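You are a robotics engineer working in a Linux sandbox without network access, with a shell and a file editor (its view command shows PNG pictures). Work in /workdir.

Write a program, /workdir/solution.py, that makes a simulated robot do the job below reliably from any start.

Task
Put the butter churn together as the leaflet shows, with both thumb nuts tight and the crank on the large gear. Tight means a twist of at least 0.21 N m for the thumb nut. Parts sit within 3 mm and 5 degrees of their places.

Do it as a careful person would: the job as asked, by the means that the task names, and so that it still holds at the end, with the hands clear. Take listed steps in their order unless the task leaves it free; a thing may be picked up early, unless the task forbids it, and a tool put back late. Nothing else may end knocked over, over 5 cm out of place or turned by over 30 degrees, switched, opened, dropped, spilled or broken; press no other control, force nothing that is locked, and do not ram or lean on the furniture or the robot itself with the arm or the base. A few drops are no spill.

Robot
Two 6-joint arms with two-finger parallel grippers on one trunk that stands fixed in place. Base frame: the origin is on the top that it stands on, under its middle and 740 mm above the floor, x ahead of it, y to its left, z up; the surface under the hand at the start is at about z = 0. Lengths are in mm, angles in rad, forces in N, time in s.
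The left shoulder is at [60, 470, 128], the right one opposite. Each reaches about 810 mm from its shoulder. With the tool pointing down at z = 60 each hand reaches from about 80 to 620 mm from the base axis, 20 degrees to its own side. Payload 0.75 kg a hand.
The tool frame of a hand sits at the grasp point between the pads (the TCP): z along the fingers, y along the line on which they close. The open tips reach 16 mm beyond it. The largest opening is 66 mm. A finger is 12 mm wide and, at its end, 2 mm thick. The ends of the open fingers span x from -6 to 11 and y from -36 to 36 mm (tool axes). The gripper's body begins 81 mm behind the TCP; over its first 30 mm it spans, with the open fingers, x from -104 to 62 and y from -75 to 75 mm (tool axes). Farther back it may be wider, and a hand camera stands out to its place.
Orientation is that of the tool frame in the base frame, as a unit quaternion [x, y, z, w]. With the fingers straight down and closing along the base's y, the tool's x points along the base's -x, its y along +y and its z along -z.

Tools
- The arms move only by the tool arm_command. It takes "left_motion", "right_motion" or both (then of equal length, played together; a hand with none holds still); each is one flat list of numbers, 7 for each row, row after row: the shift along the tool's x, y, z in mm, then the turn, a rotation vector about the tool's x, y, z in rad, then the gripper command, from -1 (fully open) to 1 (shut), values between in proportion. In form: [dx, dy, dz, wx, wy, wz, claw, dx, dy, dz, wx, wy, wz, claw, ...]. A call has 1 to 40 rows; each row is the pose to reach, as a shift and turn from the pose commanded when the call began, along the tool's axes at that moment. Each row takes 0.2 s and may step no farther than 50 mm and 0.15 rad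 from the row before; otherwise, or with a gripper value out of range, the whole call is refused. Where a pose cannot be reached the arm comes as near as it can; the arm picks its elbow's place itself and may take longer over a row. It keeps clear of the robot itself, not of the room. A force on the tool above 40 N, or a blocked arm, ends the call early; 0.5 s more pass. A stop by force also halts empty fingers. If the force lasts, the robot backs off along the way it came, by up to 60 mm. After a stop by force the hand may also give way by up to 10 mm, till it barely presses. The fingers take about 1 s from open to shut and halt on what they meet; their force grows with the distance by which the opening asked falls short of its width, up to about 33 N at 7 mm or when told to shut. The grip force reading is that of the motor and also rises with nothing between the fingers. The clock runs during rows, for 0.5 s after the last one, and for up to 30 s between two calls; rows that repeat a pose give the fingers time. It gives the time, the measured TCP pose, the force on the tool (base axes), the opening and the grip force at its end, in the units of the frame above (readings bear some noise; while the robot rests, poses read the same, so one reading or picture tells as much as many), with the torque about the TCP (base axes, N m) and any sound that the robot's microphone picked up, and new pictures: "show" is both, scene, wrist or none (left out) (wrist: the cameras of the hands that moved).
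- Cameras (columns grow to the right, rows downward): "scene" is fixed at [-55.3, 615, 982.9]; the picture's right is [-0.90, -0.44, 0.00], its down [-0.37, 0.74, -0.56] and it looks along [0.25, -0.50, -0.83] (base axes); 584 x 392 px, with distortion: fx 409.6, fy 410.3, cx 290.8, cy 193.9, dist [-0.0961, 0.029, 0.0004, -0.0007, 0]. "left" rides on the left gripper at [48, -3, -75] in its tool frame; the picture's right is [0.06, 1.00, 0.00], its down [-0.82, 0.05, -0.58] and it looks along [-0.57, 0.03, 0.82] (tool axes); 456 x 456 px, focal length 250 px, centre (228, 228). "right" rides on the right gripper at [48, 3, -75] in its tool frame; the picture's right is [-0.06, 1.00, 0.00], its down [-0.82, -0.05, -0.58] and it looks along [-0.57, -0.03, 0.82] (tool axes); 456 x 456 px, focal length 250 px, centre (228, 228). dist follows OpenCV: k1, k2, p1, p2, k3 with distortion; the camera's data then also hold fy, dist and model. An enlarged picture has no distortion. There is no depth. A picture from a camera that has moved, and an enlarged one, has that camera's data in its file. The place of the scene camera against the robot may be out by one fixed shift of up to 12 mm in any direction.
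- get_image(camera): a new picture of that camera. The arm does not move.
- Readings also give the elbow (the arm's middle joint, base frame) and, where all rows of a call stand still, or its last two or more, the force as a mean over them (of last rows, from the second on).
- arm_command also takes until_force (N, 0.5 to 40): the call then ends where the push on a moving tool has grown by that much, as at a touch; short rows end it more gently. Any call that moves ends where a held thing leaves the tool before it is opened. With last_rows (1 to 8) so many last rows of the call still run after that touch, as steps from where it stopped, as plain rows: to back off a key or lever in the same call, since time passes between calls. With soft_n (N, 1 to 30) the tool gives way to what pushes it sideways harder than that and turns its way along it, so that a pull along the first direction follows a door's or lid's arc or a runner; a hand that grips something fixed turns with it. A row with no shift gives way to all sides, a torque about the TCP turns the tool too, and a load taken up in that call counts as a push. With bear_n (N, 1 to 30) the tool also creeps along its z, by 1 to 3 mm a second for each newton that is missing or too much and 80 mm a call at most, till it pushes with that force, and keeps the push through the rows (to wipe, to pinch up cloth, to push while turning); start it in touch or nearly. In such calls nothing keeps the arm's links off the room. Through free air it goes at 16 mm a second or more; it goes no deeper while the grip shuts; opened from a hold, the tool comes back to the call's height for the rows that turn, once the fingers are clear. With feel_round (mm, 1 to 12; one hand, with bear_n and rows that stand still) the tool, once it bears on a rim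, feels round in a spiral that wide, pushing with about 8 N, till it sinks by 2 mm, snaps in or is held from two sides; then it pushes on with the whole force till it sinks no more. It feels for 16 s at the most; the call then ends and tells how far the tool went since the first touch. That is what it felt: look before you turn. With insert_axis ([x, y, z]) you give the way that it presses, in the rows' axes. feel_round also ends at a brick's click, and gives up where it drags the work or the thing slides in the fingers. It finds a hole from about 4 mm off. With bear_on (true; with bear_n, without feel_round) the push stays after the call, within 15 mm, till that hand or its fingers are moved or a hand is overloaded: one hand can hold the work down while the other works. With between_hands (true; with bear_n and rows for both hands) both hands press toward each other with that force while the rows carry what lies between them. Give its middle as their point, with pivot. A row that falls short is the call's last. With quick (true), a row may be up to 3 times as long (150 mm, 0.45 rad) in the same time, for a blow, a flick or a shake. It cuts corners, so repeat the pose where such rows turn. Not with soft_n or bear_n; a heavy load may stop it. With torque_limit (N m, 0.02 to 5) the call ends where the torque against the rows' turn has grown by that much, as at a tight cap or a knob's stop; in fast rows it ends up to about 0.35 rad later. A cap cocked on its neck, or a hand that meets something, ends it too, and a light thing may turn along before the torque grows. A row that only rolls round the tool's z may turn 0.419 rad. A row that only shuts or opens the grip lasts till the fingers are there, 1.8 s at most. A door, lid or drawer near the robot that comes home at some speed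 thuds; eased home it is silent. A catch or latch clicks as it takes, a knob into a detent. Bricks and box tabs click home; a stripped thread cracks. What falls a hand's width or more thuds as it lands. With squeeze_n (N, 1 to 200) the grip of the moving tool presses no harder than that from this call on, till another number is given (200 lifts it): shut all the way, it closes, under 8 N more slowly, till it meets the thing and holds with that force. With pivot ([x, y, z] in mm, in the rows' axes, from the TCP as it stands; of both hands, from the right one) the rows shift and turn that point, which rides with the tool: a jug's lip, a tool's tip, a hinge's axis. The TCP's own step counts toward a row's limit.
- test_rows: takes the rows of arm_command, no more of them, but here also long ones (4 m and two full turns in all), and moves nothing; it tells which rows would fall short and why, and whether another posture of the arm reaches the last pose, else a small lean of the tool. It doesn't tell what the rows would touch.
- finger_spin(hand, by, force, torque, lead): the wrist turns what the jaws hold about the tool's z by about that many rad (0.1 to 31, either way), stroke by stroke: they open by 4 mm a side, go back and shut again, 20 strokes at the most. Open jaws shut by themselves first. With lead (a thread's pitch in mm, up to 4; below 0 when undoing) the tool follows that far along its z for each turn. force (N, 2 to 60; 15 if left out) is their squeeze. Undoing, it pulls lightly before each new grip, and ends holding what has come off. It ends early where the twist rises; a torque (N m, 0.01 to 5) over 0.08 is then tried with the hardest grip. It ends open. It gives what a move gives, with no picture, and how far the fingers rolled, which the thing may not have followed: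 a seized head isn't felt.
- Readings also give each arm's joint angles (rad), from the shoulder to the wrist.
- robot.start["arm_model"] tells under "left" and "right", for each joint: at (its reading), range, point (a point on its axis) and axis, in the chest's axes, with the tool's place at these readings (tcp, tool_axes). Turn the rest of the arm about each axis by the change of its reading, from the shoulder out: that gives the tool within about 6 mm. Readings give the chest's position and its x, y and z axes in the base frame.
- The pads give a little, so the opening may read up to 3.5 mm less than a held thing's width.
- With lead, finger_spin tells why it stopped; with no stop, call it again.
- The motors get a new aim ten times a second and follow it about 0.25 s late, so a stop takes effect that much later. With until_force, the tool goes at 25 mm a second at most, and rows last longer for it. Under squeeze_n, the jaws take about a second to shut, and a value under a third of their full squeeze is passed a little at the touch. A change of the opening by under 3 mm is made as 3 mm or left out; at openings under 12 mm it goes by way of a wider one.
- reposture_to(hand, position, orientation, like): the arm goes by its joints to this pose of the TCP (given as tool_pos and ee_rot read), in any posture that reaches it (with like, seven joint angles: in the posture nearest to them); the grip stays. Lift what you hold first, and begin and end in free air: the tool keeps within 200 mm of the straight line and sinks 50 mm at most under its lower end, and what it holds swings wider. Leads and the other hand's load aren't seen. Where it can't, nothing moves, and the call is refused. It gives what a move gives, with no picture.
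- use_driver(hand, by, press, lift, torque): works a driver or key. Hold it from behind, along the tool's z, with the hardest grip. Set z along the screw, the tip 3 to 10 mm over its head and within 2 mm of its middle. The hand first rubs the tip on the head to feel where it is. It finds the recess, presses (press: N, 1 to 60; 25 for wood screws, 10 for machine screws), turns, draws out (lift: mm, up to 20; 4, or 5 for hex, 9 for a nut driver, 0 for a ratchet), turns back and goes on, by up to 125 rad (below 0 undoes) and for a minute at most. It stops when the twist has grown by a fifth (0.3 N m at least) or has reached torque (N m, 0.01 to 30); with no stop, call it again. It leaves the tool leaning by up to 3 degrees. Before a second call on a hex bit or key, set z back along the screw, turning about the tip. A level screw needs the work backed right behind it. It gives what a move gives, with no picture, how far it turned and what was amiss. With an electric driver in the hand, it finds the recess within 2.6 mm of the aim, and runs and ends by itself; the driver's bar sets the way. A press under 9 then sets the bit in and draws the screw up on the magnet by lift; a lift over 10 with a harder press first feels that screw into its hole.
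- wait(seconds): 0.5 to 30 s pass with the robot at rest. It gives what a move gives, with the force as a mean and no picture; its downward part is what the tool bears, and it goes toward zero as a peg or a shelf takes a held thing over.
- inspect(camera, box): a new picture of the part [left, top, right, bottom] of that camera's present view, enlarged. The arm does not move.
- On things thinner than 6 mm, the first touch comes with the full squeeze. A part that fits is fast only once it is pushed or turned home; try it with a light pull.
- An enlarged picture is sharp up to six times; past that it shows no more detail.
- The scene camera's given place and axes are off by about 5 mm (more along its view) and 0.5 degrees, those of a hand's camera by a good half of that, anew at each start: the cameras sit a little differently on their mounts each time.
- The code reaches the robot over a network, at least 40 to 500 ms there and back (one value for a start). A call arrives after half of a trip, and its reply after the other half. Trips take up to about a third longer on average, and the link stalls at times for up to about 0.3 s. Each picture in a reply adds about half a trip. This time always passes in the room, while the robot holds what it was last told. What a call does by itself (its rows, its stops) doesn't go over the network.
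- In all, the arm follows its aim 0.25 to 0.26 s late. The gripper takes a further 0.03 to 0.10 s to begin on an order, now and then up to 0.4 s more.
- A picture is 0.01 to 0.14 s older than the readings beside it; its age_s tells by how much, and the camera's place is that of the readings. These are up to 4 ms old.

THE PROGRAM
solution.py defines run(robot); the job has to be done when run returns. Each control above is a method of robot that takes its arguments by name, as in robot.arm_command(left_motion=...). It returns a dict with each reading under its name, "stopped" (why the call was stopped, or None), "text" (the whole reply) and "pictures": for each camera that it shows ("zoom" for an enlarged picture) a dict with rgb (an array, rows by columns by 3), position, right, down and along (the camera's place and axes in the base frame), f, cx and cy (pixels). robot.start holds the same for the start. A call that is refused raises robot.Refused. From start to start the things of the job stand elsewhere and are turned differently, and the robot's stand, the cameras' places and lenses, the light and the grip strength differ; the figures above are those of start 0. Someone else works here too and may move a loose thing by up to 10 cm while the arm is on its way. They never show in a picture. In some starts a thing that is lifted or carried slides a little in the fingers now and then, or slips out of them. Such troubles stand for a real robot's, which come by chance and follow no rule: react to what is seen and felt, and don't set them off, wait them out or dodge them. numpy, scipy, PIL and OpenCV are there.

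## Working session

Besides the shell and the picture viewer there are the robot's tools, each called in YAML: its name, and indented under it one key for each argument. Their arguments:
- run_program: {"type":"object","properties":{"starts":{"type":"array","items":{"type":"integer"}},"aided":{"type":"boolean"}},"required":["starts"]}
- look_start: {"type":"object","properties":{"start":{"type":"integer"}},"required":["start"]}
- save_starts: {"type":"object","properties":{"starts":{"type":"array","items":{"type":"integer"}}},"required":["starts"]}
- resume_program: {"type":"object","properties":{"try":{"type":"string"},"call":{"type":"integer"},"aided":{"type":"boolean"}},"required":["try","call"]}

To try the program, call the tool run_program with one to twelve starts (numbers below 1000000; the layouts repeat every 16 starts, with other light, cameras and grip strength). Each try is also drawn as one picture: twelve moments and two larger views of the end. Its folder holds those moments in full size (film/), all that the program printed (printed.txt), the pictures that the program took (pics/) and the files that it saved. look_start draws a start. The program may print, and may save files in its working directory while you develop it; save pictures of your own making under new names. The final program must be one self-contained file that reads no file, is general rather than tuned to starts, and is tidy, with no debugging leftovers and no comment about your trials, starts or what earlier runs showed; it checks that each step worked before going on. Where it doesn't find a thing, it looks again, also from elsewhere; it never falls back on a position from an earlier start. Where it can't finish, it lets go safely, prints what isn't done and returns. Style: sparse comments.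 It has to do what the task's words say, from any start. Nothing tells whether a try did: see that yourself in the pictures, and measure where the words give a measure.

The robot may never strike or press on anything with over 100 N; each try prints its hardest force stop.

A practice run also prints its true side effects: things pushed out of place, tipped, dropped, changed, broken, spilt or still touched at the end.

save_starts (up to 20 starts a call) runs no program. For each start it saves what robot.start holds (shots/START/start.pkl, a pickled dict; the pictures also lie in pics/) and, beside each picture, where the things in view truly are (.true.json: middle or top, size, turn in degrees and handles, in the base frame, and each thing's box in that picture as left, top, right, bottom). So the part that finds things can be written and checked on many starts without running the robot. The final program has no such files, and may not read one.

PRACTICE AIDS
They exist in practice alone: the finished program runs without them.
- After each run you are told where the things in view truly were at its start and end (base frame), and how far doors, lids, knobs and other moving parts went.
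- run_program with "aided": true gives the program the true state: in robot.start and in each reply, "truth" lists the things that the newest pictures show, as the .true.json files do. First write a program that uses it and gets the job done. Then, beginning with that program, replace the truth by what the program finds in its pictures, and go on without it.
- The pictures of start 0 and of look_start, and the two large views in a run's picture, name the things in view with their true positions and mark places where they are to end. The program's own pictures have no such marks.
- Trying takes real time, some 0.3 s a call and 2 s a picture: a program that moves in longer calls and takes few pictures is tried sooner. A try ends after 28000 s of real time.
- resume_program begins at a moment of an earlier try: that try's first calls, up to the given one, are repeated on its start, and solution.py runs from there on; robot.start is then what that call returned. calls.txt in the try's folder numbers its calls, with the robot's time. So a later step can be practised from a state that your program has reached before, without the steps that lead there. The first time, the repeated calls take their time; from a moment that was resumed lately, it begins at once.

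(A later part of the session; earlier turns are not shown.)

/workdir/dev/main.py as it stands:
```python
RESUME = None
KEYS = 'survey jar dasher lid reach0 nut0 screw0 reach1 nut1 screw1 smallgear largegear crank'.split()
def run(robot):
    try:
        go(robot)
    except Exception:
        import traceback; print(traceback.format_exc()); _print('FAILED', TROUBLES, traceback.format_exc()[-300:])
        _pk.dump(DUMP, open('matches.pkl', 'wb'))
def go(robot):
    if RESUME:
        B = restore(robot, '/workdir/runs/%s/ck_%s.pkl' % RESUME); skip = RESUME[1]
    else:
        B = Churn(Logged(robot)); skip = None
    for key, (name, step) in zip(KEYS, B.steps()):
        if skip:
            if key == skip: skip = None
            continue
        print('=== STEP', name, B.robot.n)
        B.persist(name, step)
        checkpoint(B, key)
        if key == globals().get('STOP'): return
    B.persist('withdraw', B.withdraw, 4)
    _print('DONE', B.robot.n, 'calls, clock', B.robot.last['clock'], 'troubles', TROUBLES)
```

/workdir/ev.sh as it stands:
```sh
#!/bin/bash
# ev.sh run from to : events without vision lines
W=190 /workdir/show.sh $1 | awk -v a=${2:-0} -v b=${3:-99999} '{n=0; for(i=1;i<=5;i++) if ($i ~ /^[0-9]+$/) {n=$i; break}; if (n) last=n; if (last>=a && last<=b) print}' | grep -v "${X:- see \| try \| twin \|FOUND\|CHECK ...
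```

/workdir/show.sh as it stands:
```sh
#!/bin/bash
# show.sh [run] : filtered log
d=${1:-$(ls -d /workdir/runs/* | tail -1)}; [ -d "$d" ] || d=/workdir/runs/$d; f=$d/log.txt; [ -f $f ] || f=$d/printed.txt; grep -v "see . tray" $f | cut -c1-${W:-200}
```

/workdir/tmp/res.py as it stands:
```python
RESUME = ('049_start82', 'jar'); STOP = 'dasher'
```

```bash
cd /workdir; ls; wc -l src/*.py; X=zzzz ./ev.sh 051_start101 | head -150
```

```text
dev
ev.sh
mk.sh
pics
res.sh
runs
shots
show.sh
solution.py
src
start0
tmp
  345 src/a_geometry.py
  206 src/b_belief.py
  201 src/c_vision.py
  150 src/d_arm.py
  137 src/e_room.py
  105 src/f_bench.py
  244 src/g_search.py
  381 src/h_handling.py
  284 src/i_churn.py
   17 src/z_run.py
 2070 total
=== STEP find the parts 0
    10 examine dasher f857 n332 q0.84 (380.1 369.9 11.2 | -2.4 -1.3 yaw 35.6)
  10 FOUND dasher (362.2 357.1 2.5 | -0.2 -0.2 yaw 35.1)
    11 examine jar f825 n620 q0.81 (445.7 221.5 0.1 | -0.2 -0.3 yaw 1.2)
  11 FOUND jar (444.6 220.0 2.1 | -0.2 -0.1 yaw 1.1)
    12 examine nut f1499 n170 q0.94 (354.9 249.8 3.6 | -0.5 0.1 yaw -1.7)
  12 FOUND nut (354.6 249.9 2.7 | -0.2 0.1 yaw -1.7)
    13 examine crank f1499 n282 q0.30 (277.2 -51.1 3.4 | 0.0 0.1 yaw -27.9)
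    14 examine crank f1499 n338 q0.33 (328.7 -73.7 0.1 | 0.2 -0.2 yaw -28.2)
    15 examine crank f1499 n328 q0.30 (353.0 -83.7 3.1 | 0.1 0.1 yaw -27.9)
    16 examine tray f357 n255 q0.96 (390.3 275.8 -6.9 | 0.3 -0.2 yaw 0.2)
  16 FOUND tray (387.9 276.8 -0.0 | 0.0 -0.0 yaw 0.2)
    19 see l dasher f250 n100 q0.84 m0.42 [-3.18  7.56 -1.88] [ 0.86  0.14 -0.09]
    19 see l jar f250 n201 q0.83 m0.52 [ 0.96 -1.02  0.51] [-0.07 -0.13 -2.76]
    20 examine crank f1499 n223 q0.34 (236.7 -33.6 1.7 | -0.1 0.1 yaw -114.4)
    21 examine crank f1499 n367 q0.13 (-5.1 51.9 -2.1 | -0.4 -0.2 yaw 171.4)
    25 examine crank f1499 n308 q0.24 (134.2 683.2 1.9 | -0.1 -0.0 yaw -179.5)
    26 examine crank f1499 n306 q0.24 (133.3 683.9 1.1 | -0.0 0.1 yaw -179.5)
    29 see l dasher f250 n103 q0.86 m0.50 [-0.01 -0.11  0.62] [-0.03 -0.09 -0.12]
    29 see l jar f250 n318 q0.88 m0.63 [-0.38  0.3   0.  ] [ 0.15  0.25 -3.73]
    29 see l nut f250 n38 q1.00 m0.88 [ 0.29 -0.19 -0.19] [-0.02 -0.08  0.04]
    30 examine crank f1442 n336 q0.18 (-2.7 -43.7 0.2 | -0.4 0.2 yaw -104.6)
    31 examine crank f1356 n371 q0.32 (545.8 139.4 1.8 | 0.2 0.0 yaw 0.4)
    32 examine crank f1390 n373 q0.12 (1.7 52.2 1.8 | 0.1 -0.2 yaw 163.9)
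    37 see r jar f250 n153 q0.80 m0.53 [30.   -0.82 13.67] [ 1.44 -0.45 -2.5 ]
    38 examine stand f550 n566 q0.96 (304.0 -123.2 -1.9 | 0.3 -0.1 yaw -26.2)
  38 FOUND stand (304.6 -125.4 -0.0 | 0.0 0.0 yaw -26.1)
    39 examine nut f1499 n168 q0.18 (550.6 -208.6 1.0 | 0.1 0.1 yaw 2.6)
    40 examine small gear f1499 n303 q0.22 (547.0 -208.0 2.5 | 0.0 0.1 yaw 57.8)
    41 examine crank f1225 n333 q0.35 (423.7 -292.5 2.7 | 0.5 -0.2 yaw -91.8)
    42 examine crank f1163 n331 q0.37 (424.0 -292.6 1.4 | 0.6 -0.1 yaw -91.8)
    45 see r stand f250 n230 q0.94 m0.45 [3.51 4.25 1.88] [ 0.57 -0.19  0.04]
    46 examine lid f670 n562 q0.95 (431.4 -380.7 4.6 | 0.4 -0.1 yaw -91.2)
  46 FOUND lid (431.2 -381.0 3.6 | 0.3 -0.1 yaw -91.2)
    47 examine nut f1499 n164 q0.95 (342.4 -443.7 5.5 | 0.2 0.3 yaw 28.7)
  47 FOUND nut (342.7 -444.3 2.9 | 0.0 0.1 yaw 28.7)
    48 examine small gear f1499 n275 q0.82 (339.7 -364.0 2.9 | -0.1 0.6 yaw -91.2)
  48 FOUND small gear (339.7 -364.0 2.5 | -0.0 0.2 yaw -91.2)
    49 examine large gear f1499 n456 q0.70 (300.8 -302.8 6.7 | -0.8 -0.8 yaw 88.8)
  49 FOUND large gear (300.8 -302.6 3.1 | -0.4 -0.4 yaw 88.8)
    50 examine crank f1499 n318 q0.86 (149.1 -356.0 0.6 | -0.5 -0.2 yaw -80.9)
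  50 FOUND crank (149.3 -355.8 1.8 | -0.3 -0.0 yaw -80.9)
    51 examine tray f417 n318 q0.99 (371.2 -379.3 -5.8 | -0.2 -0.1 yaw -1.2)
  51 FOUND tray (370.3 -378.8 -0.0 | 0.0 -0.0 yaw -1.2)
== CHECKPOINT survey call 51
=== STEP put the jar in the stand 51
    56 see l stand f250 n459 q0.94 m0.70 [3.02 2.47 1.62] [ 0.13 -0.21  0.39]
    56 see l lid f250 n81 q0.95 m0.00 [0.05 0.85 0.07] [ 0.24 -0.01  0.04]
    56 see l nut f250 n33 q0.91 m0.42 [ 0.04 -0.12 -0.05] [-0.1   0.02  0.03]
    56 see l small gear f250 n64 q0.84 m0.25 [-0.01 -0.12  0.49] [ 0.01 -0.02 -0.02]
    56 see l large gear f250 n152 q0.81 m0.27 [0.05 0.37 0.07] [0.14 0.16 0.13]
    57 see l stand f368 n487 q0.95 m0.72 [-0.09  0.1  -0.13] [ 0.05 -0.05  0.03]
    57 see l stand f368 n487 q0.95 m0.72 [-0.03  0.04 -0.04] [ 0.02 -0.03  0.02]
  [plan] 57 left jar cost 5.9 lean 24 yaw -47
  [plan] 57 right jar cost inf
    62 see l jar f250 n461 q0.88 m0.62 [ 0.36 -4.5   1.14] [-0.4  -0.28  3.75]
    63 see l jar f387 n529 q0.85 m0.64 [ 0.7  -0.63 -0.01] [-0.24 -0.28  4.2 ]
    65 see l jar f372 n445 q0.80 m0.63 [ 0.46 -0.61 -0.09] [-0.31 -0.21 13.85]
  [seize] 70 w 4.1 gf 33.3 off [ 0.32 -1.11  0.39  0.19  0.07  0.6 ]
    72 see l jar f278 n338 q0.75 m0.65 [-2.54  2.87  1.1 ] [-0.69 -0.12  0.13]
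    72 see l jar f278 n337 q0.76 m0.66 [-2.58  2.9   1.13] [-0.69 -0.12  0.45]
    72 see l jar f278 n331 q0.60 m0.51 [-2.27  1.91 -0.12] [-0.93  0.27  0.26]
    72 see l jar f278 n350 q0.64 m0.52 [-2.26 -0.37 -2.53] [-0.89  0.17 -0.57]
    72 see l jar f278 n336 q0.76 m0.65 [-2.6   2.86  1.09] [-0.7  -0.1   1.56]
  [gauge] 72 True w 3.9 in hand (34.5 34.8 112.9 | -16.3 15.8 yaw -45.2)
    76 see l jar f278 n335 q0.79 m0.65 [-0.42  0.09  0.53] [-0.1   0.11 -0.99]
    76 see l jar f278 n336 q0.81 m0.65 [-0.36  0.02  0.48] [-0.11  0.1   1.36]
    76 see l jar f278 n336 q0.81 m0.66 [-0.37  0.01  0.47] [-0.11  0.1   1.56]
    76 see l jar f278 n337 q0.80 m0.66 [-0.41  0.02  0.45] [-0.11  0.12  1.81]
    76 see l jar f278 n335 q0.81 m0.64 [-0.39 -0.08  0.36] [-0.12  0.12 -2.14]
  [gauge] 76 True w 3.9 in hand (34.7 34.6 112.5 | -16.4 15.7 yaw -45.3)
    77 see l stand f250 n359 q0.87 m0.20 [0.67 0.25 0.27] [ 0.08 -0.08 -0.11]
    77 see l lid f250 n86 q0.94 m0.00 [-0.13  0.08 -0.21] [ 0.08  0.04 -0.02]
    77 see l jar f250 n318 q0.80 m0.63 [-0.01  0.17  0.16] [ 0.01 -0.   -0.38]
    77 see l nut f250 n40 q0.95 m0.44 [-0.09  0.16 -0.2 ] [ 0.04 -0.01 -0.06]
    77 see l small gear f250 n83 q0.77 m0.46 [ 0.01 -0.08  0.01] [-0.08 -0.08  0.03]
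    77 see l large gear f250 n226 q0.76 m0.32 [-0.72 -0.13 -0.09] [0.03 0.07 0.08]
    78 see l stand f431 n512 q0.82 m0.29 [-0.01 -0.07 -0.26] [ 0.03 -0.05  0.03]
    78 see l jar f431 n398 q0.72 m0.68 [-0.07 -0.01  0.14] [-0.05  0.01 -1.56]
    86 see l stand f383 n438 q0.86 m0.00 [0.56 0.6  0.22] [ 0.15 -0.15  0.09]
    86 see l jar f383 n333 q0.75 m0.63 [ 0.11 -1.41  0.42] [-0.59  0.14 -0.42]
  [approach] 86 (0.5 -2.4 10.5 | -0.1 0.6 yaw 30.0) want yaw 30
    90 dip to 1.7 from [ 1.44 -1.11 16.09 -0.08] got [-0.71  0.55  4.6  -0.05]
  [scrub] 91 r 1.0 [-0.49  0.43  4.4  -0.01]
    92 dip to 7.9 from [-0.49  0.43  4.4  -0.01] got [-0.79  0.07  1.39  0.3 ]
    93 dip to 10.4 from [-0.79  0.07  1.39  0.3 ] got [-0.75 -0.03  2.37  0.45]
  !! STOP 94 stopped in row 6 (left hand): the force on the tool passed its limit at 40 N (the readings are from after the stop); the comman
  >> 94 arm_command stops so far: 1, the hardest at 40 N | stopped in row 6 (left hand): the force on the tool passed its limit at 40 N (the
  ## TROUBLE the left arm was stopped: stopped in row 6 (left hand): the force on the tool passed its limit at 40 N (the readings are from a
Could not yet put the jar in the stand: the left arm was stopped: stopped in row 6 (left hand): the force on the tool passed its limit at 40
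  >> 95 arm_command stops so far: 1, the hardest at 40 N
  >> 96 arm_command stops so far: 1, the hardest at 40 N
  !! STOP 97 stopped in row 5 (left hand): the force on the tool passed its limit at 40 N (the readings are from after the stop); the comman
  >> 97 arm_command stops so far: 2, the hardest at 40 N | stopped in row 5 (left hand): the force on the tool passed its limit at 40 N (the
  ## TROUBLE the left arm was stopped: stopped in row 5 (left hand): the force on the tool passed its limit at 40 N (the readings are from a
Could not yet put the jar in the stand: the left arm was stopped: stopped in row 5 (left hand): the force on the tool passed its limit at 40
  >> 98 arm_command stops so far: 2, the hardest at 40 N
  >> 99 arm_command stops so far: 2, the hardest at 40 N
  >> 100 arm_command stops so far: 2, the hardest at 40 N
  !! STOP 101 stopped in row 11 (left hand): the force on the tool passed its limit at 40 N (the readings are from after the stop); the comm
  >> 101 arm_command stops so far: 3, the hardest at 40 N | stopped in row 11 (left hand): the force on the tool passed its limit at 40 N (t
  ## TROUBLE the left arm was stopped: stopped in row 11 (left hand): the force on the tool passed its limit at 40 N (the readings are from 
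Could not yet put the jar in the stand: the left arm was stopped: stopped in row 11 (left hand): the force on the tool passed its limit at 4
  >> 102 arm_command stops so far: 3, the hardest at 40 N
  >> 103 arm_command stops so far: 3, the hardest at 40 N
  >> 104 arm_command stops so far: 3, the hardest at 40 N
  >> 105 arm_command stops so far: 3, the hardest at 40 N
    106 see l jar f278 n339 q0.36 m0.41 [-1.53  1.23 -0.83] [0.26 0.23 0.46]
    106 see l jar f278 n346 q0.78 m0.65 [ 8.57 -6.21 -1.07] [-3.17 -4.86 -3.26]
    106 see l jar f278 n351 q0.72 m0.63 [ 9.28 -7.46 -0.03] [-3.95 -5.17 -1.26]
    106 see l jar f278 n349 q0.79 m0.62 [ 8.72 -6.24 -1.13] [-3.43 -4.73  3.05]
    106 see l jar f278 n338 q0.33 m0.36 [ 0.03 -0.04  0.12] [-0.18 -0.38  1.03]
  [gauge] 106 True w 3.7 in hand (34.6 34.9 113.0 | -12.4 11.8 yaw -44.3)
    107 see l stand f250 n59 q0.68 m0.00 [ 0.09 -0.46  0.64] [-0.06 -0.06 -0.01]
    107 see l jar f250 n340 q0.77 m0.62 [0.04 0.05 0.01] [ 0.03 -0.1   1.92]
    107 see l nut f250 n73 q0.93 m0.76 [ 0.48 -0.    0.84] [ 0.05 -0.03  0.14]
  >> 108 arm_command stops so far: 3, the hardest at 40 N
  >> 109 arm_command stops so far: 3, the hardest at 40 N
    110 see l stand f350 n50 q0.52 m0.00 [-0.73 -0.36 -0.61] [ 0.03  0.04 -0.03]
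    110 see l jar f350 n348 q0.77 m0.66 [0.11 0.2  0.03] [ 0.08 -0.11 -1.51]
  [approach] 110 (-0.3 1.0 14.9 | -0.1 -0.1 yaw 14.8) want yaw 15
  >> 111 arm_command stops so far: 3, the hardest at 40 N
    112 see l jar f368 n350 q0.76 m0.64 [ 0.37 -0.07 -0.17] [ 0.01 -0.15  2.51]
  >> 113 arm_command stops so far: 3, the hardest at 40 N
    114 see l jar f361 n350 q0.75 m0.62 [ 0.36 -1.42  0.8 ] [-0.72 -0.22 -3.01]
  [lower] 114 (1.1 -2.0 1.0 | -0.7 0.6 yaw 15.2)
  >> 115 arm_command stops so far: 3, the hardest at 40 N
  >> 116 arm_command stops so far: 3, the hardest at 40 N
  >> 117 arm_command stops so far: 3, the hardest at 40 N
  >> 118 arm_command stops so far: 3, the hardest at 40 N
  >> 119 arm_command stops so far: 3, the hardest at 40 N
  >> 120 arm_command stops so far: 3, the hardest at 40 N
    121 see l stand f250 n232 q0.93 m0.40 [-0.28  0.5  -0.86] [0.06 0.08 0.02]
    121 see l lid f250 n107 q0.96 m0.53 [-0.07  0.02  0.72] [ 0.04 -0.11 -0.01]
    121 see l nut f250 n54 q0.93 m0.77 [ 0.4  -0.13  0.02] [ 0.05 -0.08 -0.02]
    122 examine jar f493 n700 q0.86 (200.6 150.0 -0.9 | 0.3 -0.5 yaw 7.8)
  122 FOUND jar (200.6 150.0 -0.9 | 0.3 -0.5 yaw 7.8)
  >> 123 arm_command stops so far: 3, the hardest at 40 N
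  >> 124 arm_command stops so far: 3, the hardest at 40 N
    125 see l stand f250 n481 q0.95 m0.69 [-0.03  0.3   0.1 ] [ 0.07 -0.03  0.13]
    125 see l lid f250 n83 q0.92 m0.00 [-0.02  0.52  0.07] [ 0.07 -0.02  0.05]
    125 see l nut f250 n31 q0.94 m0.34 [ 0.04 -0.03 -0.02] [-0.03  0.03  0.03]
    125 see l small gear f250 n64 q0.84 m0.27 [0.03 0.02 0.03] [ 0.02 -0.06 -0.03]
    125 see l large gear f250 n151 q0.81 m0.24 [-0.1   0.07 -0.19] [0.08 0.1  0.02]
    126 see l stand f371 n513 q0.95 m0.69 [-0.1   0.09 -0.09] [ 0.02 -0.06  0.05]
    126 see l stand f371 n513 q0.95 m0.69 [-0.02  0.03 -0.05] [ 0.01 -0.05  0.04]
  [plan] 126 left jar cost 6.5 lean 24 yaw -15
  [plan] 126 right jar cost 6.5 lean 24 yaw 53
  >> 127 arm_command stops so far: 3, the hardest at 40 N
  >> 128 arm_command stops so far: 3, the hardest at 40 N
```

```bash
cd /workdir; ls runs/051_start101 | head -50; cat ev.sh res.sh mk.sh
```

```text
calls.txt
ck_survey.pkl
ex0122.pkl
film
film.png
log.txt
matches.pkl
moves.pkl
ov0010.jpg
ov0011.jpg
ov0012.jpg
ov0013.jpg
ov0014.jpg
ov0015.jpg
ov0016.jpg
ov0019.jpg
ov0020.jpg
ov0021.jpg
ov0025.jpg
ov0026.jpg
ov0029.jpg
ov0030.jpg
ov0031.jpg
ov0032.jpg
ov0037.jpg
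ov0038.jpg
ov0039.jpg
ov0040.jpg
ov0041.jpg
ov0042.jpg
ov0045.jpg
ov0046.jpg
ov0047.jpg
ov0048.jpg
ov0049.jpg
ov0050.jpg
ov0051.jpg
ov0056.jpg
ov0057.jpg
ov0062.jpg
ov0063.jpg
ov0065.jpg
ov0072.jpg
ov0076.jpg
ov0077.jpg
ov0078.jpg
ov0086.jpg
ov0106.jpg
ov0107.jpg
ov0110.jpg
#!/bin/bash
# ev.sh run from to : events without vision lines
W=190 /workdir/show.sh $1 | awk -v a=${2:-0} -v b=${3:-99999} '{n=0; for(i=1;i<=5;i++) if ($i ~ /^[0-9]+$/) {n=$i; break}; if (n) last=n; if (last>=a && last<=b) print}' | grep -v "${X:- see \| try \| twin \|FOUND\|CHECKP\|>> \|^   nut \|^   twist}" | cut -c1-${C:-140}
#!/bin/bash
# res.sh run checkpoint [stop] : build a resuming solution and print the call number
cd /workdir; echo "RESUME = ('$1', '$2'); STOP = '$3'" > tmp/res.py; ./mk.sh dev/main.py tmp/res.py $4; grep "CHECKPOINT $2 " runs/$1/log.txt
#!/bin/bash
cd /workdir; cat src/[a-y]_*.py > dev/core.py; cat dev/core.py dev/hooks.py "$@" > solution.py; python3 -c "import ast;ast.parse(open('solution.py').read())"
```

```bash
cd /workdir; cat src/a_geometry.py src/b_belief.py
```

```text
"""Assemble the butter churn: jar, dasher, lid, thumb nuts, small gear, large gear, crank.

Lengths are in mm and angles in rad. Poses are 4x4 matrices; twists are (shift, turn).
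"""
from copy import copy
from functools import partial
from itertools import islice, product, takewhile

import cv2
import numpy as np
from scipy.spatial import ConvexHull
from scipy.spatial.transform import Rotation

PI = np.pi
DEG = PI / 180
norm = np.linalg.norm
RNG = np.random.default_rng(0)


class Trouble(Exception):
    """A step did not work out, but may be tried again."""


class Halt(Exception):
    """The job cannot be finished."""


# ---------------------------------------------------------------- geometry

def turn(vector):
    return cv2.Rodrigues(np.array(vector, float))[0]


def turn_of(R):
    return Rotation.from_matrix(R).as_rotvec()


def rot_y(a):
    c, s = np.cos(a), np.sin(a)
    return np.array([[c, 0, s], [0, 1, 0], [-s, 0, c]])


def rot_z(a):
    c, s = np.cos(a), np.sin(a)
    return np.array([[c, -s, 0], [s, c, 0], [0, 0, 1]])


def pose(p=(0, 0, 0), R=None):
    T = np.eye(4)
    T[:3, 3] = p
    if R is not None:
        T[:3, :3] = R
    return T


def flat(x, y, z, yaw=0.0):
    return pose((x, y, z), rot_z(yaw))


def inv(T):
    return pose(-T[:3, :3].T @ T[:3, 3], T[:3, :3].T)


def apply(T, points):
    return np.asarray(points, float) @ T[:3, :3].T + T[:3, 3]


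def raised(T, dz):
    return pose((0, 0, dz)) @ T


def step(twist):
    return pose(twist[:3], turn(twist[3:]))


def step_of(T):
    return np.r_[T[:3, 3], turn_of(T[:3, :3])]


def adjoint(T):
    R = T[:3, :3]
    return np.block([[R, np.cross(T[:3, 3], R.T).T], [np.zeros((3, 3)), R]])


def yaw_of(T):
    return np.arctan2(T[1, 0] - T[0, 1], T[0, 0] + T[1, 1])


def tilt_of(T):
    return np.arccos(np.clip(T[2, 2], -1, 1))


def wrap(a, period=2 * PI):
    return (a + period / 2) % period - period / 2


def pointing(yaw, lean=0.0):
    """Fingers down with the camera looking toward yaw; lean swings the tips that way."""
    return rot_z(yaw) @ rot_y(PI - lean)


def spread(shift, height, tilt, yaw):
    """Standard deviations of a pose, the angles given in degrees."""
    return np.array([shift, shift, height, tilt * DEG, tilt * DEG, yaw * DEG])


# ---------------------------------------------------------------- shapes

def line(a, b):
    """Rows of (point, tangent), about one for each mm."""
    a, b = np.array(a, float), np.array(b, float)
    n = max(1, round(norm(b - a)))
    t = (np.arange(n)[:, None] + 0.5) / n
    return np.hstack([a + t * (b - a), np.tile((b - a) / norm(b - a), (n, 1))])


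def arc(x, y, z, r, start=0.0, end=2 * PI):
    n = round(r * (end - start))
    a = start + (end - start) * (np.arange(n) + 0.5) / n
    return np.c_[x + r * np.cos(a), y + r * np.sin(a), z + 0 * a, -np.sin(a), np.cos(a), 0 * a]


def outline(corners, z):
    return np.vstack([line((*corners[i - 1], z), (*corners[i], z)) for i in range(len(corners))])


def uprights(corners, low, high):
    return np.vstack([line((*c, low), (*c, high)) for c in corners])


def rect(hx, hy, x=0.0):
    return [(x - hx, -hy), (x + hx, -hy), (x + hx, hy), (x - hx, hy)]


def polygon(r, n=16, x=0.0, y=0.0):
    return [(x + r * np.cos(a), y + r * np.sin(a)) for a in np.arange(n) * 2 * PI / n]


def prism(corners, low, high):
    return np.array([(*c, z) for c in corners for z in (low, high)], float)


def rod(r, low, high, x=0.0, y=0.0):
    return prism(polygon(r, 16, x, y), low, high)


def planes(vertices):
    return np.unique(ConvexHull(vertices).equations.round(5), axis=0)


def blocked(points, eye, solids, margin):
    """Which points are hidden from eye by convex solids, each grown by margin."""
    hidden = np.zeros(len(points), bool)
    for solid in solids:
        near = points @ solid[:, :3].T + solid[:, 3] - margin
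        rate = solid[:, :3] @ eye + solid[:, 3] - margin - near
        t = -near / np.where(abs(rate) < 1e-9, 1e-9, rate)
        hidden |= np.where(rate < 0, t, 0).max(1).clip(0) < np.where(rate >= 0, t, 1).min(1).clip(None, 1)
    return hidden


class Shape:
    """Sharp edges, upright round rods (r, low, high, x, y), convex solids and spots by colour.

    par is the share of its edges that a picture has to bear out, and error how true to life they are.
    under holds the edges that show only from low down, lies the (tilt, spin) at which it rests when it has
    tipped over, and flips the poses in which it looks much the same upside down.
    """

    def __init__(self, edges, rods=(), solids=(), spots=None, period=2 * PI, contrast=6.0, bulk=None,
                 lookalikes=1, error=0.15, par=0.55, under=(), lies=(), flips=()):
        self.edges, self.rods, self.under = np.vstack(edges), rods, list(under)
        self.period, self.contrast, self.error, self.par = period, contrast, error, par
        self.pitch, self.flips = period / lookalikes, list(flips)
        self.twins = [flat(0, 0, 0, k * self.pitch) for k in range(lookalikes)]
        self.spots = {colour: np.array(points, float) for colour, points in (spots or {}).items()}
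        self.solids = [planes(s) for s in solids]
        self.bulk = bulk or list(solids)
        walls = [uprights(polygon(r, max(6, int(r / 2)), x, y), low, high)[::11, :3] for r, low, high, x, y in rods]
        self.points = np.vstack([self.edges[::4, :3], *self.bulk, *walls])
        self.height = self.points[:, 2].max()
        self.radius = norm(self.points[:, :2], axis=1).max()
        self.girth = abs(self.points[:, 1]).max()
        self.lies = [np.eye(4)] + [self.resting(rot_y(tilt * DEG) @ rot_z(spin * DEG)) for tilt, spin in lies]

    def resting(self, R):
        """The pose with rotation R in which the shape rests on the origin."""
        return pose(-np.r_[R[:2, 2] * self.height / 2, (self.points @ R[2]).min()], R)

    def contours(self, eye):
        found = [self.edges] + (self.under if eye[2] < 0.5 * np.hypot(eye[0], eye[1]) else [])
        for r, low, high, x, y in self.rods:
            away = np.hypot(eye[0] - x, eye[1] - y)
            if away > 1.2 * r:
                angles = np.arctan2(eye[1] - y, eye[0] - x) + np.arccos(r / away) * np.array([1, -1])
                found.append(uprights([(x + r * np.cos(a), y + r * np.sin(a)) for a in angles], low, high))
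        return np.vstack(found)


POST_X, SHOULDER_Z, STUD_Z = 85.1, 135.5, 164.0
BASE_Z, RECESS_Z, JAR_FLOOR, JAR_TOP = 23.0, 16.0, 6.0, 120.0
SPIGOT, LID_TOP, PIN_Y, PIN_TOP = 5.0, 17.0, 40.5, 35.0
TRAY_FLOOR, TRAY_HALF = 4.0, 124.8
DASHER_TOP, HUB_TOP, CRANK_HOLE = 145.0, 22.0, -25.5
SMALL_TEETH, LARGE_TEETH = 10, 22


def disc_spots(r, z, n=8):
    return [(*c, z) for c in polygon(r, n)]


def teeth(count, root, tip, top):
    """Edges, edges underneath and solids of a gear's teeth; one tooth lies along y."""
    flank = np.array([(root, -1.45), (tip - 2.6, -1.35), (tip, -0.4), (tip, 0.4), (tip - 2.6, 1.35), (root, 1.45)])
    edges, under, solids = [], [], []
    for a in PI / 2 + np.arange(count) * 2 * PI / count:
        c = flank @ rot_z(a)[:2, :2].T
        edges += [line((*c[i], top), (*c[i + 1], top)) for i in (0, 1, 3, 4)]
        under += [line((*c[i], 0), (*c[i + 1], 0)) for i in (0, 1, 3, 4)]
        edges.append(uprights(c[2:4], 1, top - 1))
        solids.append(prism(c, 0, top))
    return edges, under, solids


def stand_shape():
    base, sides = rect(110, 68), (-POST_X, POST_X)
    return Shape(
        [outline(base, BASE_Z), outline(base, 0)[::2], uprights(base, 0, BASE_Z), arc(0, 0, BASE_Z, 53.4)]
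        + [arc(x, 0, SHOULDER_Z, 7.5) for x in sides],
        [r for x in sides for r in ((7.5, BASE_Z + 12, SHOULDER_Z, x, 0), (4, SHOULDER_Z + 2, STUD_Z - 2, x, 0))],
        [prism(base, 0, BASE_Z)] + [s for x in sides for s in (rod(7.5, 0, SHOULDER_Z, x), rod(4, 0, STUD_Z, x))],
        {"brown": [(x, y, BASE_Z) for x in (-100, -65, 65, 100) for y in (-58, -30, 30, 58)]}, PI, par=0.6)


def tray_shape():
    h, c = TRAY_HALF, TRAY_HALF - 18
    edges = [line(*(np.array([(-c, h, 9.5), (c, h, 9.5)]) @ rot_z(k * PI / 2))) for k in range(4)]
    spots = [(x, y, TRAY_FLOOR) for x in np.linspace(-110, 110, 6) for y in np.linspace(-110, 110, 6)]
    rim = [outline(rect(r, r), 11)[::3, :3] for r in (h - 1, h - 4)]
    return Shape(edges, spots={"tray": spots}, period=PI / 2, bulk=rim, error=4.0)


def jar_shape():
    return Shape([arc(0, 0, JAR_TOP, 52), arc(0, 0, JAR_TOP, 48), arc(0, 0, 0.3, 51)],
                 [(52, 5, JAR_TOP - 2, 0, 0)], spots={"any": disc_spots(40, JAR_TOP)}, period=0, contrast=2.5,
                 bulk=[rod(52.5, 0, JAR_TOP)], error=0.4)


def dasher_shape():
    end, blades = rect(3.75, 3.75), (rect(43.5, 2.4), rect(2.4, 43.5))
    edges, under = [outline(end, DASHER_TOP), uprights(end, 126, DASHER_TOP - 1), arc(0, 0, 124.5, 5.9)], []
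    for k in range(4):
        for y in (-2.4, 2.4):
            ends = np.array([(9, y, 58.6), (37, y, 58.6), (43.3, y, 8), (43.3, y, 52)]) @ rot_z(k * PI / 2)
            edges += [line(*ends[:2]), line(*ends[2:])[::2]]
            under += [line(*ends[:2] * (1, 1, 0)), line(*ends[2:])[1::2]]
    return Shape(edges, [(5.9, 64, 123, 0, 0)],
                 [prism(end, 0, DASHER_TOP), rod(5.9, 0, 124.5)] + [prism(b, 0, 58.6) for b in blades],
                 {"wood": disc_spots(18, 58.6, 4) + disc_spots(32, 58.6, 4) + disc_spots(5.95, 80, 6)}, PI / 2,
                 under=under, lies=[(107, 45)])


def lid_shape():
    ears, joint = rect(102, 18), np.arcsin(18 / 56)
    edges = [arc(0, 0, LID_TOP, 6.4), arc(0, PIN_Y, PIN_TOP - 0.3, 3.7), uprights(ears, SPIGOT, LID_TOP)]
    for s in (-1, 1):
        edges.append(arc(s * POST_X, 0, LID_TOP, 5))
        for z, every in ((LID_TOP, 1), (SPIGOT, 2)):
            rim = [arc(0, 0, z, 56, s * PI / 2 - PI / 2 + joint, s * PI / 2 + PI / 2 - joint),
                   line((s * 102, -18, z), (s * 102, 18, z))]
            rim += [line((s * 54, y, z), (s * 102, y, z)) for y in (-18, 18)]
            edges += [e[::every] for e in rim]
    return Shape(edges, [(4, LID_TOP + 1, PIN_TOP - 2, 0, PIN_Y)],
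                 [rod(56, SPIGOT, LID_TOP), prism(ears, SPIGOT, LID_TOP), rod(4, SPIGOT, PIN_TOP, 0, PIN_Y),
                  rod(46, 0, SPIGOT)],
                 {"wood": disc_spots(25, LID_TOP) + disc_spots(49, LID_TOP, 10)
                  + [(x, y, LID_TOP) for x in (-96, -70, 70, 96) for y in (-12, 12)]}, lookalikes=2, par=0.7)


def nut_shape():
    rim = polygon(14, 12)
    under = [outline(rim, 4)[1::2], arc(0, 0, 0, 8)[::2]] + 2 * [arc(0, 0, 0, 4.25)]
    return Shape([outline(rim, 15), outline(rim, 4)[::2]] + 2 * [arc(0, 0, 15, 4.25)], [(13.8, 4.5, 14, 0, 0)],
                 [prism(rim, 4, 15), rod(8, 0, 4)], {"yellow": disc_spots(7, 15) + disc_spots(11.5, 15)}, PI / 6,
                 under=under, lies=[(90, 7.5), (180, 0)], flips=[pose((0, 0, 19), rot_y(PI))])


def small_gear_shape():
    edges, under, solids = teeth(SMALL_TEETH, 9.6, 15, 9.2)
    hole = outline(rect(4.45, 4.45), 19)
    return Shape(edges + [hole, hole, arc(0, 0, 18.5, 8.7)], [(8.8, 11, 18, 0, 0)],
                 solids + [rod(8.7, 0, 18.5), rod(9.4, 0, 9.2)],
                 {"yellow": disc_spots(7.3, 19) + disc_spots(10, 9.3)}, PI,
                 bulk=[rod(15, 0, 9.2), rod(8.8, 0, 19)], lookalikes=SMALL_TEETH // 2,
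                 under=under + 2 * [outline(rect(4.45, 4.45), 0)], lies=[(90, 0), (122, 0), (180, 0)])


def large_gear_shape():
    edges, under, solids = teeth(LARGE_TEETH, 25, 30, 9.2)
    end = rect(5.15, 5.15)
    square = [outline(end, 35.6), uprights(end, HUB_TOP + 1, 35)]
    return Shape(edges + 2 * square + [outline(end, HUB_TOP), arc(0, 0, HUB_TOP - 0.3, 9.4), arc(0, 0, 9.3, 9.5)],
                 [(9.5, 11, HUB_TOP - 1, 0, 0)],
                 solids + [rod(24.5, 0, 9.2), rod(9.4, 0, HUB_TOP - 0.3), prism(end, 0, 35.6)],
                 {"red": disc_spots(15, 9.3) + disc_spots(24, 9.3, 12)}, PI,
                 bulk=[rod(30, 0, 9.2), rod(9.5, 0, HUB_TOP), prism(end, 0, 36)], lookalikes=LARGE_TEETH // 2,
                 under=under + 2 * [arc(0, 0, 0, 4.5)], lies=[(90, 0), (132, 0)])


def crank_shape():
    bar, hole = rect(36.5, 11), rect(6.25, 6.25, CRANK_HOLE)
    return Shape([outline(bar, 11), outline(bar, 0)[::2], uprights(bar, 0, 11),
                  outline(hole, 11), arc(25.6, 0, 42.3, 8.4)[::2]],
                 [(9, 13, 40, 25.6, 0)], [prism(bar, 0, 11), rod(8.3, 0, 42.3, 25.6), rod(9, 0, 40, 25.6)],
                 {"wood": [(x, y, 44) for x, y in polygon(4.5, 6, 25.6)],
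                  "dark": [(x, y, 11) for x in (-34, -15, -5, 5) for y in (-7, 7)]},
                 under=[outline(bar, 0)[1::2], outline(hole, 0)], lies=[(92, 90), (92, -90), (92, 0), (149, 180)])


SHAPES = {"stand": stand_shape(), "tray": tray_shape(), "jar": jar_shape(), "dasher": dasher_shape(),
          "lid": lid_shape(), "nut": nut_shape(), "small gear": small_gear_shape(),
          "large gear": large_gear_shape(), "crank": crank_shape()}

# One finger, with y measured outward from its pad.
FINGER = np.array([(x, y, 16) for x in (-2.4, 7.4) for y in (0, 1.6)]
                  + [(x, y, -62) for x in (-29, 24) for y in (7, 36)], float)
KNUCKLE = prism([(-30, 3.3), (36, 3.3), (36, 60), (-30, 60)], -81, -54)
FINGER_EDGES = [((6.2, -0.1, 16), (-1.3, -0.1, 16)), ((-2.45, 0.2, 13), (-16.23, 4.05, -25)),
                ((9.2, 2.7, 13), (12.73, 10.9, -5))]
PALM = [prism(rect(83, 75, -21), -190, -81), prism(rect(24, 26, 50), -105, -68)]


def both_fingers(points, opening):
    return [(np.array(points, float) + (0, opening / 2, 0)) * (1, s, 1) for s in (1, -1)]


def finger_shape(opening):
    edges = [line(*ends) for edge in FINGER_EDGES for ends in both_fingers(edge, opening)]
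    return Shape(edges)


def hand_solids(opening, stroke=0.0):
    """The fingers, with the space they sweep in closing by stroke, then the knuckles and the palm."""
    swept = np.vstack([FINGER, FINGER - (0, stroke / 2, 0)])
    return both_fingers(swept, opening) + both_fingers(KNUCKLE * (1, 0.72, 1), opening) + PALM


# ---------------------------------------------------------------- what is known, and how well

class Belief:
    """One Kalman filter over the arms' errors, the camera mounts and the things' poses."""

    def __init__(self):
        self.cov = np.zeros((0, 0))
        self.members = []

    def add(self, member, size):
        n = len(self.cov)
        self.cov = np.pad(self.cov, (0, size))
        self.members.append(member)
        return slice(n, n + size)

    def reset(self, slot, sigma):
        self.cov[slot, :] = self.cov[:, slot] = 0
        self.cov[slot, slot] = np.diag(np.square(sigma))

    def relative(self, eye, frame):
        """The pose of frame seen from eye, and how that changes with the state."""
        T = frame.world()
        return inv(eye.world()) @ T, adjoint(inv(T)) @ (frame.jacobian() - eye.jacobian())

    def update(self, eye, frame, seen, information):
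        total = np.zeros(len(self.cov))
        for _ in range(5):
            T, J = self.relative(eye, frame)
            gain = self.cov @ J.T @ np.linalg.solve(np.eye(6) + information @ J @ self.cov @ J.T, information)
            change = gain @ (step_of(inv(T) @ seen) + J @ total) - total
            total += change
            for member in self.members:
                member.shift(change[member.slot])
            if abs(change).max() < 0.01:
                break
        cov = self.cov - gain @ J @ self.cov
        self.cov = (cov + cov.T) / 2


class Frame:
    """A pose that rides on a parent frame, or stands in the base frame."""

    def __init__(self, belief, parent=None, local=np.eye(4), sigma=np.zeros(6)):
        self.belief, self.slot = belief, belief.add(self, 6)
        self.put(parent, local, sigma)

    def put(self, parent, local, sigma):
        self.parent, self.local = parent, local.copy()
        self.belief.reset(self.slot, sigma)

    def loosen(self, sigma, about=np.eye(4)):
        """Add doubt, given in the axes of a pose within this frame."""
        root = adjoint(about) * sigma
        self.belief.cov[self.slot, self.slot] += root @ root.T

    def shift(self, change):
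        self.local = self.local @ step(change)

    def world(self):
        return self.parent.world() @ self.local if self.parent else self.local

    def jacobian(self):
        J = self.parent.jacobian() if self.parent else np.zeros((6, len(self.belief.cov)))
        J[:, self.slot] += adjoint(self.world())
        return J


class Thing(Frame):
    def __init__(self, belief, kind):
        super().__init__(belief)
        self.kind, self.shape = kind, SHAPES[kind]
        self.known = self.fitted = self.strayed = False

    def points(self):
        return apply(self.world(), self.shape.points)

    def forget(self):
        self.put(None, self.world(), np.zeros(6))
        self.known = self.fitted = False
        self.strayed = self.kind != "stand"

    def twins(self):
        """The changes of pose that hardly show."""
        return self.shape.twins + (self.shape.flips if self.strayed else [])

    def spin(self, T):
        """Change the pose by T, keeping the doubt as it is; gives T."""
        cov = self.belief.cov
        self.local = self.local @ T
        cov[self.slot, :] = adjoint(inv(T)) @ cov[self.slot, :]
        cov[:, self.slot] = cov[:, self.slot] @ adjoint(inv(T)).T
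        return T


class Linkage:
    """An arm's kinematics. Joints are mirrored on the left, so that both arms read alike."""

    def __init__(self, start, side):
        model = start["arm_model"][side]
        self.signs = np.array([-1, 1, 1, -1, 1, -1]) if side == "left" else np.ones(6)
        shoulder, elbow, wrist = (np.array(model["point"][i], float) for i in (1, 3, 5))
        self.shoulder = shoulder + np.round(start["chest position"])
        self.upper, self.fore = norm(elbow - shoulder), norm(wrist - elbow)
        self.hand = norm(model["tcp"] - wrist)
        upper, fore = elbow - shoulder, wrist - elbow
        self.crook = model["at"][3] - np.arctan2(np.cross(upper, fore) @ model["axis"][3], upper @ fore)
        self.limits = np.sort(self.joints(np.array(model["range"]).T).T, axis=1)

    def joints(self, readings):
        return np.asarray(readings, float)[..., [0, 1, 3, 4, 5, 6]] * self.signs

    def chain(self, q):
        """The tool's pose, and a point on each joint's axis with its direction."""
        waist = rot_z(q[0])
        fore = waist @ rot_y(q[1] + q[2])
        roll = fore @ rot_z(q[3])
        R = roll @ rot_y(q[4]) @ rot_z(q[5])
        elbow = self.shoulder + self.upper * (waist @ rot_y(q[1] + self.crook))[:, 2]
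        wrist = elbow + self.fore * fore[:, 2]
        points = np.array([self.shoulder, self.shoulder, elbow, wrist, wrist, wrist])
        axes = np.array([waist[:, 2], waist[:, 1], waist[:, 1], fore[:, 2], roll[:, 1], R[:, 2]])
        return pose(wrist + self.hand * R[:, 2], R), points, axes

    def forward(self, q):
        return self.chain(q)[0]

    def levers(self, q):
        """How hard the hand's weight pulls on each joint: its lever, in units of 400 mm."""
        _, points, axes = self.chain(q)
        return (np.cross(points[5] + 100 * axes[5] - points, (0, 0, -1 / 400)) * axes).sum(1)

    def stretch(self, T):
        """How much farther the wrist could go from the shoulder."""
        return self.upper + self.fore - norm(T[:3, 3] - self.hand * T[:3, 2] - self.shoulder)

    def inverse(self, T):
        w = T[:3, 3] - self.hand * T[:3, 2] - self.shoulder
        bend = np.arccos(np.clip((w @ w - self.upper ** 2 - self.fore ** 2) / (2 * self.upper * self.fore), -1, 1))
        pitch = (np.arctan2(np.hypot(w[0], w[1]), w[2])
                 - np.arctan2(self.fore * np.sin(bend), self.upper + self.fore * np.cos(bend)))
        waist = np.arctan2(w[1], w[0])
        M = (rot_z(waist) @ rot_y(pitch + bend)).T @ T[:3, :3]
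        return np.array([waist, pitch - self.crook, bend + self.crook, np.arctan2(M[1, 2], M[0, 2]),
                         np.arccos(np.clip(M[2, 2], -1, 1)), np.arctan2(M[2, 1], -M[2, 0])])

    def blend(self, T, readings):
        """The joints from a pose and from joint readings, both of which come rounded."""
        q = self.inverse(T)
        _, points, axes = self.chain(q)
        J = np.vstack([np.cross(axes, T[:3, 3] - points).T / 65, axes.T])
        return q + np.linalg.solve(J.T @ J + np.eye(6), (self.joints(readings) - q).clip(-0.01, 0.01))


class Tool:
    """The true tool frame: the readings, corrected by joint offsets, sag, a shift and passing slack."""

    SLACK = np.r_[[0.45] * 3, [0.1 * DEG] * 3]
    JITTER = np.r_[[0.08] * 3, [0.04 * DEG] * 3]

    def __init__(self, belief, linkage):
        self.belief, self.linkage, self.slot = belief, linkage, belief.add(self, 18)
        self.errors = np.zeros(18)
        self.q = None
        belief.reset(self.slot, np.r_[np.array([1.5, 1.5, 2, 2.5, 2.5, 2.5, 0.3, 0.3, 0.3]) * DEG, 4, 4, 4, self.SLACK])

    def follow(self, q):
        if self.q is not None:
            slack, cov = slice(self.slot.stop - 6, self.slot.stop), self.belief.cov
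            keep = np.exp(-norm(q - self.q) / 0.6)
            self.errors[12:] *= keep
            cov[slack, :] *= keep
            cov[:, slack] *= keep
            cov[slack, slack] += np.diag(self.SLACK ** 2 * (1 - keep ** 2) + self.JITTER ** 2)
        self.q = q

    def shift(self, change):
        self.errors += change

    def offsets(self, q):
        """The matrix that takes the first nine errors to joint offsets at q."""
        return np.c_[np.eye(6), np.diag(self.linkage.levers(q))[:, [1, 2, 4]]]

    def bent(self, q):
        return q + self.offsets(q) @ self.errors[:9]

    def forward(self, q):
        """Where the tool truly stands when the joints read q."""
        return pose(self.errors[9:12]) @ self.linkage.forward(self.bent(q)) @ step(self.errors[12:])

    def inverse(self, T):
        q = bent = self.linkage.inverse(pose(-self.errors[9:12]) @ T @ inv(step(self.errors[12:])))
        for _ in range(2):
            q = bent - self.offsets(q) @ self.errors[:9]
        return q

    def world(self):
        return self.forward(self.q)

    def jacobian(self):
        _, points, axes = self.linkage.chain(self.bent(self.q))
        twists = np.vstack([np.cross(points + self.errors[9:12], axes).T, axes.T])
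        J = np.zeros((6, len(self.belief.cov)))
        J[:, self.slot] = np.c_[twists @ self.offsets(self.q), np.eye(6)[:, :3], adjoint(self.world())]
        return J
```

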